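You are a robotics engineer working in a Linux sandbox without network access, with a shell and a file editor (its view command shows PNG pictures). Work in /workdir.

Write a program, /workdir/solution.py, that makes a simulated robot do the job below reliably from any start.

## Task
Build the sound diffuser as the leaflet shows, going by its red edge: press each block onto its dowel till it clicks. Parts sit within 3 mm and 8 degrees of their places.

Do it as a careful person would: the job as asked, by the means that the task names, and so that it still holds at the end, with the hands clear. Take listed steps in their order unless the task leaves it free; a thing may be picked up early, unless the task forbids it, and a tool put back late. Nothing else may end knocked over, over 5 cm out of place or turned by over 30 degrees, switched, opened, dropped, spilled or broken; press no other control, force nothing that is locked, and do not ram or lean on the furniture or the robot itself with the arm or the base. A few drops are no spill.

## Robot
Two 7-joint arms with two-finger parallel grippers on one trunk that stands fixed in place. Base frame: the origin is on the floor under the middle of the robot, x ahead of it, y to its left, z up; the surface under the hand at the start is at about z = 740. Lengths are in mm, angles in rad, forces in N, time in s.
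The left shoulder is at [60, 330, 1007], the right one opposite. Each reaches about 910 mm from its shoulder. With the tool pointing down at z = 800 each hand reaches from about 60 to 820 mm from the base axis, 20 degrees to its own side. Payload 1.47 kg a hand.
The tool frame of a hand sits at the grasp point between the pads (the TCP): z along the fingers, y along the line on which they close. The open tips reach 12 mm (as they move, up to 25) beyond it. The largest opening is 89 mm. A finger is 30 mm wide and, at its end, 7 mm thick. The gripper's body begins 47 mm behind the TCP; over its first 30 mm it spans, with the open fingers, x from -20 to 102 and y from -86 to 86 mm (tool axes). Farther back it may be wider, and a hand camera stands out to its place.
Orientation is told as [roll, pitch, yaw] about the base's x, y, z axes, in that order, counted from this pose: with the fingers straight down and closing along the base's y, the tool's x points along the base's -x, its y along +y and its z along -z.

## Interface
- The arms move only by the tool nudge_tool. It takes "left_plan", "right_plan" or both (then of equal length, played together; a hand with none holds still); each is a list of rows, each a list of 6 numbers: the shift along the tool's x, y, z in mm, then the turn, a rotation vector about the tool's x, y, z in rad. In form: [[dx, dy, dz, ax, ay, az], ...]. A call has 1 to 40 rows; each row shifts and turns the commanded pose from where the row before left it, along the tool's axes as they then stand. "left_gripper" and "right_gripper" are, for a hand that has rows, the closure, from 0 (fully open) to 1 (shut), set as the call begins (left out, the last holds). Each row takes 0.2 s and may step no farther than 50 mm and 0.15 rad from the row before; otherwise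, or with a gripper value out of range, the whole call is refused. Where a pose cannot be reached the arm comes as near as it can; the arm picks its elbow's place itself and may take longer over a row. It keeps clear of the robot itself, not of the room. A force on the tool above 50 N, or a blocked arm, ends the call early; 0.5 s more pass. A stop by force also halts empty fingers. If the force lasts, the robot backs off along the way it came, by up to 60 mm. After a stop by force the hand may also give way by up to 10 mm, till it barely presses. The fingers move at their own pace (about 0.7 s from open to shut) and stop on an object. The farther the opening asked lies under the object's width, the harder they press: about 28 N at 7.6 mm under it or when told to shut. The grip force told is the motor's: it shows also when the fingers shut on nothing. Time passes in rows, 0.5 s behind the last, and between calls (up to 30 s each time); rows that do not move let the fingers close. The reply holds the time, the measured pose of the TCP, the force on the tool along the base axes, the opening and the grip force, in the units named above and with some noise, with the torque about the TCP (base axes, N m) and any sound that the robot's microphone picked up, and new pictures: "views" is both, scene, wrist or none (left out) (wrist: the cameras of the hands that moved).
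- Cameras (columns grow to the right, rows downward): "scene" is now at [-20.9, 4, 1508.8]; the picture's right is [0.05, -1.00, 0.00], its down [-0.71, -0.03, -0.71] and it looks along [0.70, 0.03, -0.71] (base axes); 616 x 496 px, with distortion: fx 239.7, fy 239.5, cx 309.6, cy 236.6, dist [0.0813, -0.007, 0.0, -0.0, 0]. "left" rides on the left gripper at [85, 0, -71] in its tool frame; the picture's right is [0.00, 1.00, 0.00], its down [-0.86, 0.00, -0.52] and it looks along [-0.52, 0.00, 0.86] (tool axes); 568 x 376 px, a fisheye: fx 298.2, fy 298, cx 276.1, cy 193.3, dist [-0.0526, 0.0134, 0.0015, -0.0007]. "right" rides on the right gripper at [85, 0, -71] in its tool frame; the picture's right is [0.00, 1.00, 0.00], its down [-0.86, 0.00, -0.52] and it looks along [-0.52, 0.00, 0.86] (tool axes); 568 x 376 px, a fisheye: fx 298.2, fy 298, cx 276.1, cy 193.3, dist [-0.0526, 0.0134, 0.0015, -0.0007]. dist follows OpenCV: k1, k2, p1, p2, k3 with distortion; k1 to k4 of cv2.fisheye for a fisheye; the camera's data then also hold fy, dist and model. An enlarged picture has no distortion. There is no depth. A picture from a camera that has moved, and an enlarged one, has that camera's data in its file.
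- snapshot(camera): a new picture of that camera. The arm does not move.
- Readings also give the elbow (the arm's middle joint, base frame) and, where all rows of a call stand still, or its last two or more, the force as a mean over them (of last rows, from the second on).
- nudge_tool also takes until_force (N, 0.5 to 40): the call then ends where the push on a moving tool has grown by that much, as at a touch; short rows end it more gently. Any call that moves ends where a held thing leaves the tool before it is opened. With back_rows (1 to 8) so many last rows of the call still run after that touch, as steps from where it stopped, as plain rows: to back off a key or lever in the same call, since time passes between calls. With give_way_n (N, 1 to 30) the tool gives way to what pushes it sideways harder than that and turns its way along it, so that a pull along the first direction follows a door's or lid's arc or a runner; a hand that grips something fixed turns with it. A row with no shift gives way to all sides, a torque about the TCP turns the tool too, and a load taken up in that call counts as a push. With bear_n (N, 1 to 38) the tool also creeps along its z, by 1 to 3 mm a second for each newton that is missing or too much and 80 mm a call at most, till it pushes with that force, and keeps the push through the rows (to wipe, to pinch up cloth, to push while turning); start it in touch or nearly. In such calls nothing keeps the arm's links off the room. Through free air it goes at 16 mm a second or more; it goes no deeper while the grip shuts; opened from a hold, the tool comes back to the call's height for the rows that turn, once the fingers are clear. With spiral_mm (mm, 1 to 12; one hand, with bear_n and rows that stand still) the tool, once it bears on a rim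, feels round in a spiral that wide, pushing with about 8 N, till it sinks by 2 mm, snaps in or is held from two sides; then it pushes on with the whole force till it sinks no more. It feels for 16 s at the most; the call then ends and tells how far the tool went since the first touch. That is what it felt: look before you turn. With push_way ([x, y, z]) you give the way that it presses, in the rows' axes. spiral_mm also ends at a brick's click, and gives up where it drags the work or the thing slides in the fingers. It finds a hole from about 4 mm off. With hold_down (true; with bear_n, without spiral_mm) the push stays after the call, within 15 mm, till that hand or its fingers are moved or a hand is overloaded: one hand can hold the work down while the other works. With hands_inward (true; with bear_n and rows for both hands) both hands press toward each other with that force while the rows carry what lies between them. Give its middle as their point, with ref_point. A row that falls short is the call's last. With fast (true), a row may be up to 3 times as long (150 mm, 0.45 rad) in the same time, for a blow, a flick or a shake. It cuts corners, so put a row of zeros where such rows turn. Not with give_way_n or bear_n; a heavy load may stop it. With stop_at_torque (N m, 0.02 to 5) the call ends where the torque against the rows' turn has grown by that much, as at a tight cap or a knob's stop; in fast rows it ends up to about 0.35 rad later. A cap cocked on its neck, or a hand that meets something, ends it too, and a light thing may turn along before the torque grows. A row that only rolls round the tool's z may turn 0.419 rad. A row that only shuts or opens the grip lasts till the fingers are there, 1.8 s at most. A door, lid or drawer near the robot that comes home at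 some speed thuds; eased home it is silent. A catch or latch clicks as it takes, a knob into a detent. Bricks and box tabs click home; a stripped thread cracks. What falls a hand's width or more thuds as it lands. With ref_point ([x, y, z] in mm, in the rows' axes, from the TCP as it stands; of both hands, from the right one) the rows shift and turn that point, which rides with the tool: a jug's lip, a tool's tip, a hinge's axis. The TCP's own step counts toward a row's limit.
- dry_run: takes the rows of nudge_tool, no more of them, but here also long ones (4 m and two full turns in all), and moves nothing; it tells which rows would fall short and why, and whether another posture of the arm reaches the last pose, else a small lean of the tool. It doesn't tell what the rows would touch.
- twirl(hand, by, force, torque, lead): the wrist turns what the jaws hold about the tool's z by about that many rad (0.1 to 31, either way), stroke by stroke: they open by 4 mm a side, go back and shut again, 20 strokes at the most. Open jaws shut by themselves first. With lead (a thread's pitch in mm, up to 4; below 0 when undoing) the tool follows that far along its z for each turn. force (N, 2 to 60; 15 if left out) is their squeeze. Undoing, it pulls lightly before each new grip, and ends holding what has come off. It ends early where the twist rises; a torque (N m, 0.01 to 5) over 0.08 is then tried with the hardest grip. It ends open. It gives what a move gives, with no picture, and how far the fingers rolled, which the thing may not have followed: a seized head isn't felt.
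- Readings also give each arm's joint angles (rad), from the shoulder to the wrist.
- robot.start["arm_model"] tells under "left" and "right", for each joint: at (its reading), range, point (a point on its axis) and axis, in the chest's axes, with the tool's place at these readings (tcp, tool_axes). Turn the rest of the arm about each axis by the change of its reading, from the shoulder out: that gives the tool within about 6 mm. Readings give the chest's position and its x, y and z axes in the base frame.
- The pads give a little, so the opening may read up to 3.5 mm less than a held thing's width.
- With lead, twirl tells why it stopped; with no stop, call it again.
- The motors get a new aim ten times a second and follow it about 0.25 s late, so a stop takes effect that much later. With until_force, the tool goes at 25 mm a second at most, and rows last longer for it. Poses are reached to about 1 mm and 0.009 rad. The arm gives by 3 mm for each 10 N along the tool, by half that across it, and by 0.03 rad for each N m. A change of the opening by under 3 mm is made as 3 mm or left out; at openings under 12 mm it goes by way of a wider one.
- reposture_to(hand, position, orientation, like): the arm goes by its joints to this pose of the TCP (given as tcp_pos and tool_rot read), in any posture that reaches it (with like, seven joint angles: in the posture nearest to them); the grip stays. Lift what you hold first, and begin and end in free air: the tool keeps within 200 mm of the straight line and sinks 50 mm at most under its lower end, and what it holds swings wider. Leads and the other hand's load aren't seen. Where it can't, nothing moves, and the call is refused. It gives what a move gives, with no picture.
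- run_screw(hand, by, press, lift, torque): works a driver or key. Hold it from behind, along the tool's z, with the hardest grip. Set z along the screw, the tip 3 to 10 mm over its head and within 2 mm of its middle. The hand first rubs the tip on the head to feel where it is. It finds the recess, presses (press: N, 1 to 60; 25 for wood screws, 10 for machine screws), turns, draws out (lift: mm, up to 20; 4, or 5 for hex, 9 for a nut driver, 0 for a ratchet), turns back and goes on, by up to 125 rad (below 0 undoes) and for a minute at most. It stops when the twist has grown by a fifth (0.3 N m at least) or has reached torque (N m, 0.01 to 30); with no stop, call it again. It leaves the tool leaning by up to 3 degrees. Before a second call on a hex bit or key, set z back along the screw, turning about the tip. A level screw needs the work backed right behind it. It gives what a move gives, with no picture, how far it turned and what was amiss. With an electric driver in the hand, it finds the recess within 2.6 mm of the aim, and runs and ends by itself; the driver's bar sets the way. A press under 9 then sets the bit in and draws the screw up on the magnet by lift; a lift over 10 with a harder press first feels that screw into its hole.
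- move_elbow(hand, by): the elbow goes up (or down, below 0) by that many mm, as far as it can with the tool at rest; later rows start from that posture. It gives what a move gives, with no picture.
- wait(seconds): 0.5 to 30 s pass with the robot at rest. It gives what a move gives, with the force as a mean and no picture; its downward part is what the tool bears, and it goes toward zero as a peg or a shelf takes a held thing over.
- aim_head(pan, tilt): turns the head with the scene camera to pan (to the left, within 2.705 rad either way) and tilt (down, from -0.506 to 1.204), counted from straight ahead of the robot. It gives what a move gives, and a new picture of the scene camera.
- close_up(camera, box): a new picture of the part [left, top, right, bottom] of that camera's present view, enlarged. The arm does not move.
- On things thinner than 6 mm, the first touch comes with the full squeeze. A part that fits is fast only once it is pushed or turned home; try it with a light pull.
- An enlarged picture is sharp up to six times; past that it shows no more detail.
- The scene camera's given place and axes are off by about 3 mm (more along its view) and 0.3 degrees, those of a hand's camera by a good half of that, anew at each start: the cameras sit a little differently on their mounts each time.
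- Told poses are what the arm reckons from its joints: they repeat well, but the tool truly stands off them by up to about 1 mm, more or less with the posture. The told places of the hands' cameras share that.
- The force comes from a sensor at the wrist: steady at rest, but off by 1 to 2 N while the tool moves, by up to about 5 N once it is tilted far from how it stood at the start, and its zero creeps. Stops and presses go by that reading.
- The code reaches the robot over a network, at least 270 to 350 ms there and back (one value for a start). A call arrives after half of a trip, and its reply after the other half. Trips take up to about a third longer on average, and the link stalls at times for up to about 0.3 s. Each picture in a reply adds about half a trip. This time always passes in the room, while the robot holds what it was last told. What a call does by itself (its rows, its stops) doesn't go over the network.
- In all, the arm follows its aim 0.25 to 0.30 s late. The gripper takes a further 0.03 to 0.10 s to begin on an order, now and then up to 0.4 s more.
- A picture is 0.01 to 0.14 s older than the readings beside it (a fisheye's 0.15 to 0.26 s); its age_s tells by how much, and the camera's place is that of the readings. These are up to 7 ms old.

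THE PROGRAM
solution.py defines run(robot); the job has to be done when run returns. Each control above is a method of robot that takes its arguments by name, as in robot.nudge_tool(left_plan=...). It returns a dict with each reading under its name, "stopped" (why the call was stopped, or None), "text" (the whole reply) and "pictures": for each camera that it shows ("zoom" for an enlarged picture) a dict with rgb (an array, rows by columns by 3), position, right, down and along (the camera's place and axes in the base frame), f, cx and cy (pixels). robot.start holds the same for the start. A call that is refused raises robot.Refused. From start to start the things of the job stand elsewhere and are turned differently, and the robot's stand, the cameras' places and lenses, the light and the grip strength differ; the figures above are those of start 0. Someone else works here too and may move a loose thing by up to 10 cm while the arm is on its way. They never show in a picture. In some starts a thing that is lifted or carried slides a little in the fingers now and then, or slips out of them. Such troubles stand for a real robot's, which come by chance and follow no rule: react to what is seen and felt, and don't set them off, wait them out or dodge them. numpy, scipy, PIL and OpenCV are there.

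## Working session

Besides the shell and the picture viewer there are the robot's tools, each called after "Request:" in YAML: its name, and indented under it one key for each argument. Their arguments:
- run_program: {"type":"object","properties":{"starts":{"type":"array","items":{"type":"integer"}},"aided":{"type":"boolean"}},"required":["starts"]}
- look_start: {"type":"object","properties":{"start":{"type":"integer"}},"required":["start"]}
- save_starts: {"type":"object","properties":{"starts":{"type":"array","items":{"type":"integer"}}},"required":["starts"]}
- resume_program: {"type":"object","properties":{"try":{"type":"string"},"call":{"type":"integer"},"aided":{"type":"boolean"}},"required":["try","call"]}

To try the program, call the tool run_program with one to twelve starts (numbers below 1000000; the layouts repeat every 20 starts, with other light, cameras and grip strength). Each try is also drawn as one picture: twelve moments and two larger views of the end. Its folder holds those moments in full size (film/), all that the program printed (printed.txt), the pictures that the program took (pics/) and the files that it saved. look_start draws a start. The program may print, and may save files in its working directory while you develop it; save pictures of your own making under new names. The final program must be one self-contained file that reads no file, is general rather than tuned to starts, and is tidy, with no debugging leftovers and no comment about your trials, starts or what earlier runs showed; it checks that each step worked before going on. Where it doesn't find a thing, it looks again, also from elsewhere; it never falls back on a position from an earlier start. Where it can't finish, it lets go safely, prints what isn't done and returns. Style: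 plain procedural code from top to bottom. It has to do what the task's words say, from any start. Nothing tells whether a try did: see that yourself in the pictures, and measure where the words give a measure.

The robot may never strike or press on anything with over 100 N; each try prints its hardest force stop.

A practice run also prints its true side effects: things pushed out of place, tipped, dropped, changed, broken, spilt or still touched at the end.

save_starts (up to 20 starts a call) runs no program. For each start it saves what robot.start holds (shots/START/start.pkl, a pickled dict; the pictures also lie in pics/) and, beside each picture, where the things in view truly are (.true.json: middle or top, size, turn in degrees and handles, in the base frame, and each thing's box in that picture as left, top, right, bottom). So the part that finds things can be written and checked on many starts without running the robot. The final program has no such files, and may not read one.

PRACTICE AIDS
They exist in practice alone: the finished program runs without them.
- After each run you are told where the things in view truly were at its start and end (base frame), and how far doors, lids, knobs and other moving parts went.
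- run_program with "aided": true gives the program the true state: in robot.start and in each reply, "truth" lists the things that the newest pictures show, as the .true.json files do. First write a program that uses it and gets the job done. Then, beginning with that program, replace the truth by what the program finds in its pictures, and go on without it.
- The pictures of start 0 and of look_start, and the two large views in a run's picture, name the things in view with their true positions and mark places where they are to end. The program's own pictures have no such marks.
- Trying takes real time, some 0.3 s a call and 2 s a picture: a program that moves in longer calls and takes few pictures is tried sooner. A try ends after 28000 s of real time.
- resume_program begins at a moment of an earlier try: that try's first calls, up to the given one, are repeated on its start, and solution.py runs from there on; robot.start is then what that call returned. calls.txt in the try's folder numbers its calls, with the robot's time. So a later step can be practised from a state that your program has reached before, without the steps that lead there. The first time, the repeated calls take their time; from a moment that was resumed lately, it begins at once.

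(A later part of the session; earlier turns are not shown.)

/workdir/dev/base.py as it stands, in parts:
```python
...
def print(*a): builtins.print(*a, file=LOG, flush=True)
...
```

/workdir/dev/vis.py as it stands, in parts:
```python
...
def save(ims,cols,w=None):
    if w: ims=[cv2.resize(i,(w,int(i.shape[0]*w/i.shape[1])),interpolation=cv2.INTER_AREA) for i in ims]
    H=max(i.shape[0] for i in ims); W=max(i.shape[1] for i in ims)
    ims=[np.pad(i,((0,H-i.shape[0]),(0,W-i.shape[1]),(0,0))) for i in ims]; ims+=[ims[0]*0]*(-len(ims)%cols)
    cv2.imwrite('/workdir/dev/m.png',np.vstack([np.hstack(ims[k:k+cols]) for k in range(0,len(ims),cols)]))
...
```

View /workdir/runs/031_start102/film.png

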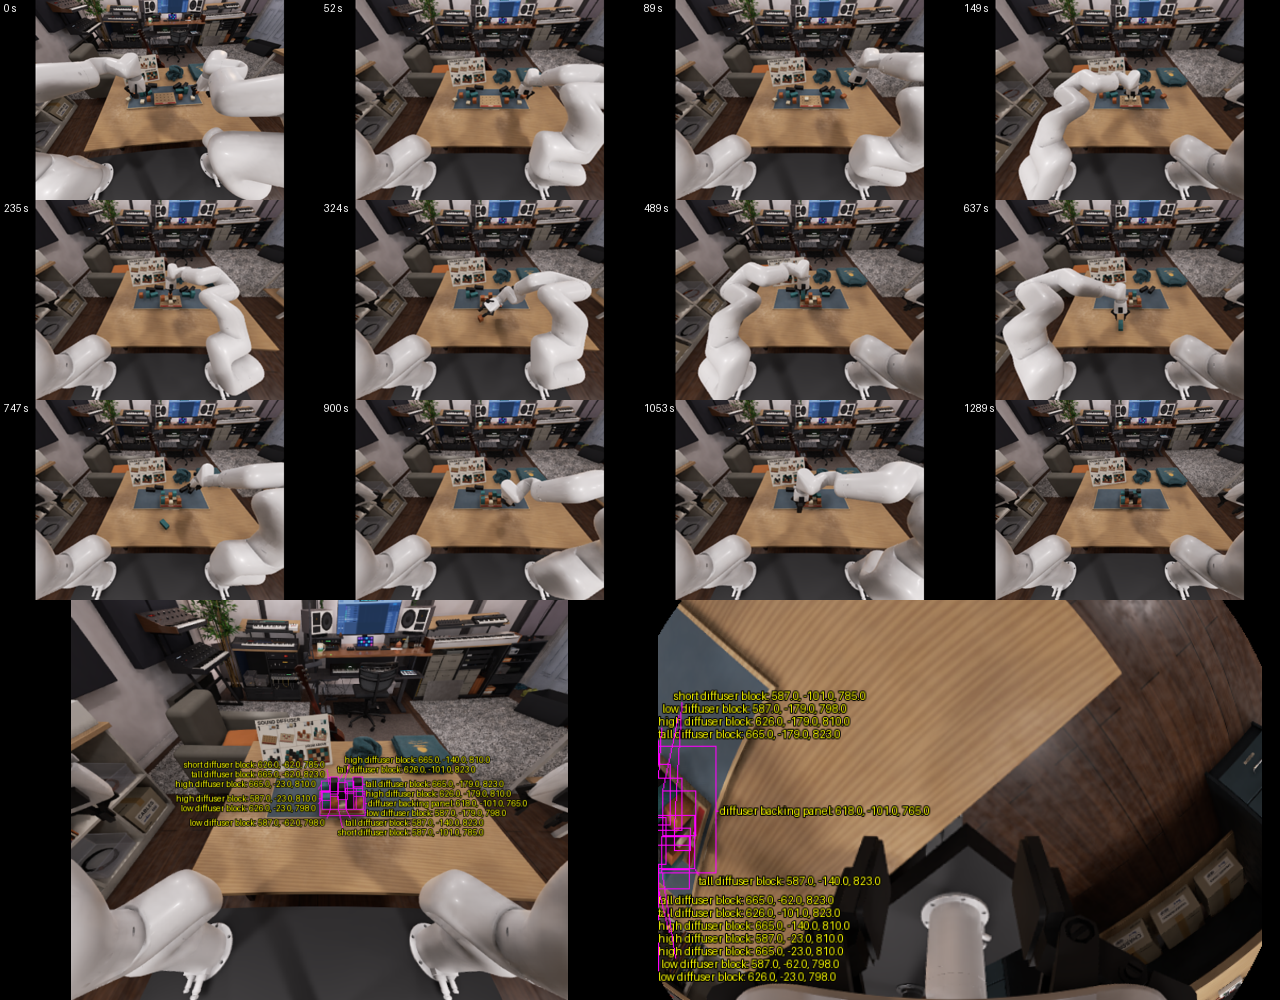

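```bash
cd /workdir && for s in 102 108 109; do echo == $s; ls runs/031_start$s/pics | grep png | tail -8; tail -14 runs/031_start$s/calls.txt | cut -c1-150; done
```

```text
== 102
748_right.png
757_right.png
761_right.png
767_right.png
776_right.png
777_zoom.png
781_right.png
784_right.png
725 1265.5 s reposture_to
726 1265.8 s snapshot
727 1267.3 s nudge_tool
728 1273.3 s nudge_tool
729 1275.3 s nudge_tool
730 1276.5 s nudge_tool
731 1277.8 s nudge_tool
732 1279.3 s nudge_tool
733 1280.3 s nudge_tool
734 1281.6 s nudge_tool
735 1283.1 s nudge_tool
736 1284.6 s nudge_tool
737 1287.1 s reposture_to
738 1289.3 s reposture_to
== 108
747_right.png
754_right.png
758_right.png
764_right.png
773_right.png
774_zoom.png
778_right.png
781_right.png
719 1203.4 s reposture_to
720 1203.7 s snapshot
721 1205.0 s nudge_tool
722 1210.7 s nudge_tool
723 1212.4 s nudge_tool
724 1214.5 s nudge_tool
725 1215.8 s nudge_tool
726 1217.2 s nudge_tool
727 1218.2 s nudge_tool
728 1219.5 s nudge_tool
729 1220.9 s nudge_tool
730 1222.4 s nudge_tool
731 1224.8 s reposture_to
732 1226.7 s reposture_to
== 109
669_left.png
673_left.png
679_left.png
689_right.png
690_zoom.png
694_right.png
697_right.png
701_right.png
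640 1144.4 s nudge_tool
641 1150.0 s nudge_tool
642 1152.0 s nudge_tool
643 1152.4 s snapshot
644 1154.5 s nudge_tool
645 1155.9 s nudge_tool
646 1157.4 s nudge_tool
647 1158.5 s nudge_tool
648 1162.3 s nudge_tool
649 1163.6 s nudge_tool
650 1165.1 s nudge_tool
651 1166.7 s nudge_tool
652 1168.4 s reposture_to
653 1170.2 s reposture_to
```

```bash
cd /workdir && sed -n 1280,1515p solution.py
```

```text
def lower(robot, hand, cell, foot):
    """Squares the held block to the panel and lowers it toward the dowel's foot, shying from each neighbour's rim.

    Returns the height of the highest thing that it may come to stand on."""
    (gp, gR), panel, (_, held, half) = arms[hand]["grip"], world["panel"][1], held_box(hand)
    sole = gp - gR[:, 2] * half[2]
    R = max(panel @ QUARTERS, key=lambda Q: np.trace(Q.T @ held)) @ gR.T
    glide(robot, hand, [(foot + soles_height(hand, foot) * UP - R @ sole, R)])
    tops = {b["cell"]: LENGTHS[b["kind"]] for b in blocks if b["cell"]}
    rims = [(tops.get((cell[0] + dy, cell[1] + dx), 0), panel @ [dx, dy, 0]) for dx, dy in ((1, 0), (-1, 0), (0, 1), (0, -1))]
    home, path = foot - measured(hand)[1] @ sole, []
    for level in sorted({top for top, _ in rims if top}, reverse=True):
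        aside = -0.9 * sum(way for top, way in rims if top == level)
        path += [home + aside + (level + h) * UP for h in (4, -3)]
    glide(robot, hand, [(spot, R) for spot in path + [home + (DOWEL + 4) * UP, home + 2 * UP]], until_force=6)
    return max(DOWEL, *[top for top, _ in rims])


def engage(robot, hand, cell, pic):
    """Slips the held block onto the dowel of this cell with a light hand. Returns the place of the dowel's foot."""
    for _ in range(3):
        around = [box_of(b) for b in blocks if not b["cell"] and b is not arms[hand]["block"]] + [held_box(hand)]
        p, R, share = fit([pic], panel_parts(), *world["panel"], around, [5, 5, 3, 0.001, 0.001, 0.05], (7, 4, 2, 1.2))
        if share < 0.45:
            raise Trouble("the panel is not where it was")
        move_panel(np.r_[p[:2], PANEL_TOP], turn(UP, np.arctan2(R[1, 0], R[0, 0])))
        foot = np.r_[cell_pose(cell)[0][:2], p[2]]
        start = soles_height(hand, foot)
        highest = lower(robot, hand, cell, foot)
        for _ in range(3):
            if soles_height(hand, foot) < DOWEL + 4:
                push(robot, hand, 10, 24)
            if clicked() or not DOWEL / 2 <= soles_height(hand, foot) < highest + 6:
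                break
            feel_round(robot, hand)
        if not clicked():
            check_grip(robot, hand, hemmed_in=True)
        if clicked() or soles_height(hand, foot) < DOWEL / 2:
            return foot
        rise(robot, hand, start - soles_height(hand, foot))
        pic = check_grip(robot, hand)
    raise Trouble("a block did not go onto its dowel")


def seat(robot, hand, cell, pic):
    """Puts the held block onto the dowel of this cell, lets go and presses it till it clicks."""
    block = arms[hand]["block"]
    length = LENGTHS[block["kind"]]
    sounds.clear()
    try:
        foot = engage(robot, hand, cell, pic)
        block.update(p=cell_pose(cell)[0] + UP * length / 2, R=world["panel"][1], known=True)
        let_go(robot, hand, 32)
        press_top(robot, hand, foot + UP * length)
    finally:
        if clicked():
            block["cell"] = cell
            arms[hand].update(block=None, grip=None)
            move_panel(*world["panel"])


def bring(robot, hand, aims, aside):
    """Takes the held block to a goal of the first of these aims that its grip allows; a dowel needs a square grip."""
    arm, block = arms[hand], arms[hand]["block"]
    for aim in aims:
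        place = (aim != "dowel" or arm["square"]) and plan_place(hand, block, arm["grip"], goals(block, aim, aside))
        if place:
            travel(robot, hand, place)
            pic = check_grip(robot, hand)
            if aim != "dowel":
                return set_down(robot, hand, place)
            if arm["square"]:
                return seat(robot, hand, place["cell"], pic)
    raise Trouble("there is no place for the block as it sits in the fingers")


def best_move(candidates, aside=False, least=2.5, skew=0.0):
    """The cheapest move that brings one of these blocks nearer to its dowel, or else just aside."""
    moves = []
    for block in candidates:
        if upright(block):
            aims = {"stand": 0} if aside else {"dowel": 0, "stand": 6}
        elif aside:
            aims = {"lay": 0}
        else:
            aims = {"stand": 0, "lay": 4} if block["known"] else {"lay": 2}
        for aim, extra in aims.items():
            bonus = extra - 4 * (inside_board(block["p"]) < -50 and not aside)
            if not moves or bonus < min(cost for cost, _ in moves):
                move = plan_move(block, aim, obstacles(block), aside, least, skew)
                moves += [(move["cost"] + bonus, move)] if move else []
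    return min(moves, key=lambda pair: pair[0])[1] if moves else None


def last_resort(candidates):
    """A move that takes one of these blocks aside with hardly any room for the fingers, or with a skew."""
    for least, skew in ((0.5, 0.0), (1.5, 0.3), (1.5, -0.3), (1.5, 0.6), (1.5, -0.6)):
        move = best_move(candidates, True, least, skew)
        if move:
            return move
    return None


def over_dowels(block):
    p, R = cell_pose((1, 2))
    return gaps([box_of(block)], [(p + 100 * UP, R, np.array([2.5 * PITCH - 5, 1.5 * PITCH - 5, 100]))]).min() < 0


def walled_in(block):
    """Whether the block will be much harder to get at once the panel is built up to its kind."""
    if gaps([box_of(block)], fixtures()[-1:]) > 130:
        return False
    walls = [(cell_pose(cell)[0] + UP * LENGTHS[kind] / 2, world["panel"][1], half_of(kind))
             for kind in range(block["kind"] + 1) for cell in free_cells(kind)]
    others, costs = [box_of(b) for b in blocks if b["cell"] or b["kind"] > block["kind"]] + fixtures(), []
    for boxes in (walls + others, others):
        move = plan_move(block, "stand" if upright(block) else "lay", boxes, False, 3.0)
        costs.append(move["cost"] if move else np.inf)
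        if costs[0] < 6:
            return False
    return costs[0] > costs[1] + 2


def neighbours(these):
    loose = [b for b in blocks if not b["cell"] and inside_board(b["p"]) > -50 and all(b is not t for t in these)]
    return [b for b in loose if any(gaps([box_of(b)], [box_of(t)]) < 45 for t in these)]


def next_move(kind):
    """The next move toward seating the blocks of this kind.

    Blocks that lie over the dowels or that the work would wall in are fetched first,
    and an awkward grasp waits till its neighbours are cleared away."""
    loose = [b for b in blocks if not b["cell"]]
    for block in loose:
        if "urgent" not in block:
            block["urgent"] = over_dowels(block) or walled_in(block)
    wanted, urgent = [b for b in loose if b["kind"] == kind], [b for b in loose if b["urgent"]]
    if not wanted:
        raise Trouble(f"a {NAMES[kind]} block is not to be found")
    move = (best_move([b for b in wanted if b["urgent"]]) or best_move(urgent, aside=True)
            or best_move(neighbours(urgent), aside=True) or last_resort([b for b in urgent if over_dowels(b)])
            or best_move(wanted))
    if not move or move["cost"] > 6.5 and not move["block"]["urgent"]:
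        clearing = best_move(neighbours([move["block"]] if move else wanted), aside=True)
        if clearing and (not move or clearing["cost"] < 4.5):
            move = clearing
    move = move or last_resort(wanted) or last_resort(neighbours(wanted))
    if not move:
        raise Trouble(f"no hand gets at a {NAMES[kind]} block")
    return move


def advance(robot, kind):
    """Does one step toward seating a block of this kind."""
    move = next_move(kind)
    block = move["block"]
    if not (upright(block) or block["known"] or block.get("looked") or move["aside"]):
        look_for_hole(robot, block)
    elif take(robot, move):
        bring(robot, move["hand"], [move["aim"], "stand", "lay"], move["aside"])


def back_off(robot, hand):
    """Leaves whatever the hand was doing: sets down what it still holds and takes it up, open."""
    arm = arms[hand]
    arm["aim"] = measured(hand)
    if arm["grip"] and now[hand + "_gripper_width"] > WIDTH - 12:
        try:
            rise(robot, hand, 30)
            return bring(robot, hand, ["stand", "lay"], False)
        except Trouble:
            arm["grip"], (p, R) = None, arm["aim"]
            if now[hand + "_gripper_width"] > WIDTH - 12:
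                glide(robot, hand, [(p - 250 * UP, R)], until_force=5)
    if arm["parked"]:
        return
    let_go(robot, hand, 50)


def build(robot):
    """Seats the blocks kind by kind, in the leaflet's order; after any trouble it looks the table over again.

    A kind that can't be finished gets a second turn at the end."""
    stale = True
    for kind in list(range(4)) * 2:
        fruitless = 0
        for _ in range(50):
            left = len(free_cells(kind))
            if not left or fruitless > 4:
                break
            try:
                if stale:
                    for hand in SIDES:
                        back_off(robot, hand)
                    survey(robot, thorough=fruitless > 2)
                    if fruitless <= 2 and (len(blocks) < sum(COUNTS) or min(inside_board(b["p"]) for b in blocks) < -40):
                        survey(robot, thorough=True)
                    stale = False
                advance(robot, kind)
            except (Trouble, robot.Refused) as trouble:
                print("Looking again:", trouble)
                stale, fruitless = True, fruitless + 1
            if len(free_cells(kind)) < left:
                fruitless = 0


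def run(robot):
    now.update(robot.start)
    learn_arms(robot.start)
    world.update(board=None, panel=None, leaflet=None, figure=None)
    for _ in range(3):
        try:
            for hand in SIDES:
                park(robot, hand)
            find_things(robot)
            break
        except (Trouble, robot.Refused) as trouble:
            print("Looking again:", trouble)
    missing = [name for name in ("board", "panel", "figure") if world[name] is None]
    if missing:
        print("Nothing is done: not found:", ", ".join(missing))
        return
    build(robot)
    for hand, step in itertools.product(SIDES, (back_off, park)):
        try:
            step(robot, hand)
        except (Trouble, robot.Refused) as trouble:
            print("While leaving:", trouble)
    left = [f"{len(free_cells(kind))} {NAMES[kind]}" for kind in range(4) if free_cells(kind)]
    if left:
        print("Not done: blocks still off their dowels:", ", ".join(left))
    else:
        print("All 15 blocks have clicked onto their dowels.")
```

```bash
cd /workdir && cat > dev/check031.py <<'EOF'
import numpy as np
# true end positions as reported by run 031 (kind: 0 short, 1 low, 2 high, 3 tall)
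E = {
101: ((617,-94,-91),(619,-94,-91),{3:[(627,-94,823),(665,-172,823),(588,-132,823),(667,-55,823)],2:[(589,-15,810),(626,-172,810),(667,-16,810),(666,-133,810)],1:[(589,-54,798),(587,-171,798),(628,-16,798),(666,-94,798)],0:[(628,-55,785),(588,-93,785),(627,-133,785)]}),
102: ((616,-100,-90),(618,-101,-90),{3:[(587,-140,823),(665,-62,823),(626,-101,823),(665,-179,823)],2:[(626,-179,810),(665,-140,810),(587,-23,810),(665,-23,810)],1:[(587,-179,798),(587,-62,798),(626,-23,798),(665,-101,798)],0:[(587,-101,785),(626,-62,785)]}),
103: ((617,-50,-90),(618,-49,-90),{3:[(627,-49,823),(666,-10,823),(588,-88,823),(666,-127,823)],2:[(627,-127,810),(666,-88,810),(588,29,810),(666,29,810)],1:[(588,-127,798),(588,-10,798),(666,-49,798),(627,29,798)],0:[(627,-88,785),(588,-49,785),(627,-10,785)]}),
104: ((616,-50,-90),(619,-50,-90),{3:[(627,-50,823),(666,-11,823),(588,-89,823),(666,-128,823)],2:[(588,28,810),(627,-128,810),(666,28,810),(666,-89,810)],1:[(627,28,798),(588,-128,798),(588,-11,798),(666,-50,798)],0:[(627,-89,785),(588,-50,785),(627,-11,785)]}),
105: ((618,61,-91),(617,60,-91),{3:[(663,-19,823),(625,60,823),(586,21,823),(665,98,823)],2:[(665,137,810),(664,20,810),(587,138,810),(624,-18,810)],1:[(587,99,798),(626,138,798),(664,59,798),(585,-18,798)],0:[(626,99,785),(625,21,785),(586,60,785)]}),
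106: ((596,2,-25),(598,2,-26),{3:[(620,-43,823),(583,61,823),(601,9,823),(689,11,823)],2:[(514,8,810),(548,78,810),(653,28,810),(672,-24,810)],1:[(531,43,798),(549,-9,798),(618,45,798),(655,-59,798)],0:[(585,-26,785),(566,26,785),(637,-7,785)]}),
107: ((618,8,-90),(620,8,-90),{3:[(668,-70,823),(590,-31,823),(629,8,823),(668,47,823)],2:[(668,86,810),(668,-31,810),(629,-70,810),(590,86,810)],1:[(629,86,798),(668,8,798),(590,-70,798),(590,47,798)],0:[(590,8,785),(629,47,785),(629,-31,785)]}),
108: ((608,-141,-89),(609,-141,-89),{3:[(618,-141,823),(656,-101,823),(580,-181,823),(659,-218,823)],2:[(658,-179,810),(620,-219,810),(577,-64,810),(655,-62,810)],1:[(581,-220,798),(578,-103,798),(616,-63,798),(657,-140,798)],0:[(617,-102,785),(579,-142,785)]}),
109: ((647,-88,-91),(647,-90,-92),{3:[(615,-128,823),(655,-90,823),(692,-169,823),(695,-52,823)],2:[(653,-168,810),(697,-13,810),(619,-11,810),(693,-130,810)],1:[(658,-12,798),(614,-167,798),(617,-50,798)],0:[(656,-51,785),(654,-129,785),(616,-89,785)]}),
110: ((595,-36,-89),(595,-36,-89),{3:[(565,-76,823),(644,-114,823),(604,-36,823),(642,3,823)],2:[(643,-75,810),(564,41,810),(642,42,810),(605,-114,810)],1:[(643,-36,798),(566,-115,798),(603,42,798),(564,2,798)],0:[(565,-37,785),(604,-75,785),(603,3,785)]}),
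}
PAT=[[2,1,0,3,1],[1,0,3,0,2],[2,3,1,2,3]]
L=[30,55,80,105]
def check(E):
  for s,(p0,p1,bl) in E.items():
    a=np.radians(p1[2]); R=np.array([[np.cos(a),-np.sin(a)],[np.sin(a),np.cos(a)]])
    got={}; worst=0; dz=0
    for k,ps in bl.items():
        for x,y,z in ps:
            u,v=R.T@(np.array([x,y])-p1[:2])
            c,r=round(u/39)+2, round((v-8.5)/39)+1
            got[(r,c)]=k
            worst=max(worst,np.hypot(u-(c-2)*39,v-8.5-(r-1)*39)); dz=max(dz,abs(z-770-L[k]/2))
    wrong=[(rc,k) for rc,k in got.items() if PAT[rc[0]][rc[1]]!=k]
    miss=[(r,c,PAT[r][c]) for r in range(3) for c in range(5) if (r,c) not in got]
    print(s,'n',len(got),'wrong',wrong,'unlisted',miss,'worst xy %.1f dz %.1f'%(worst,dz),'panel moved %.1f'%np.hypot(p0[0]-p1[0],p0[1]-p1[1]))
if __name__=='__main__': check(E)
EOF
python dev/check031.py
python - <<'EOF'
from PIL import Image
import glob
rows=[]
for s in (102,108,109):
    fs=sorted(f for f in glob.glob(f'/workdir/runs/031_start{s}/pics/*.png') if 'zoom' not in f and 'scene' not in f)[-3:]
    print(fs)
    rows.append([Image.open(f).convert('RGB') for f in fs])
W,H=rows[0][0].size
m=Image.new('RGB',(3*W,3*H))
for i,r in enumerate(rows):
    for j,im in enumerate(r): m.paste(im,(j*W,i*H))
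m.save('/workdir/dev/m031.png')
EOF
```

```text
101 n 15 wrong [] unlisted [] worst xy 1.2 dz 0.5 panel moved 2.0
102 n 14 wrong [] unlisted [(1, 3, 0)] worst xy 0.5 dz 0.5 panel moved 2.2
103 n 15 wrong [] unlisted [] worst xy 0.5 dz 0.5 panel moved 1.4
104 n 15 wrong [] unlisted [] worst xy 0.5 dz 0.5 panel moved 3.0
105 n 15 wrong [] unlisted [] worst xy 1.0 dz 0.5 panel moved 1.4
106 n 15 wrong [] unlisted [] worst xy 1.1 dz 0.5 panel moved 2.0
107 n 15 wrong [] unlisted [] worst xy 0.5 dz 0.5 panel moved 2.0
108 n 14 wrong [] unlisted [(1, 3, 0)] worst xy 1.2 dz 0.5 panel moved 1.0
109 n 14 wrong [] unlisted [(2, 2, 1)] worst xy 1.1 dz 0.5 panel moved 2.0
110 n 15 wrong [] unlisted [] worst xy 1.2 dz 0.5 panel moved 0.0
['/workdir/runs/031_start102/pics/776_right.png', '/workdir/runs/031_start102/pics/781_right.png', '/workdir/runs/031_start102/pics/784_right.png']
['/workdir/runs/031_start108/pics/773_right.png', '/workdir/runs/031_start108/pics/778_right.png', '/workdir/runs/031_start108/pics/781_right.png']
['/workdir/runs/031_start109/pics/694_right.png', '/workdir/runs/031_start109/pics/697_right.png', '/workdir/runs/031_start109/pics/701_right.png']
```

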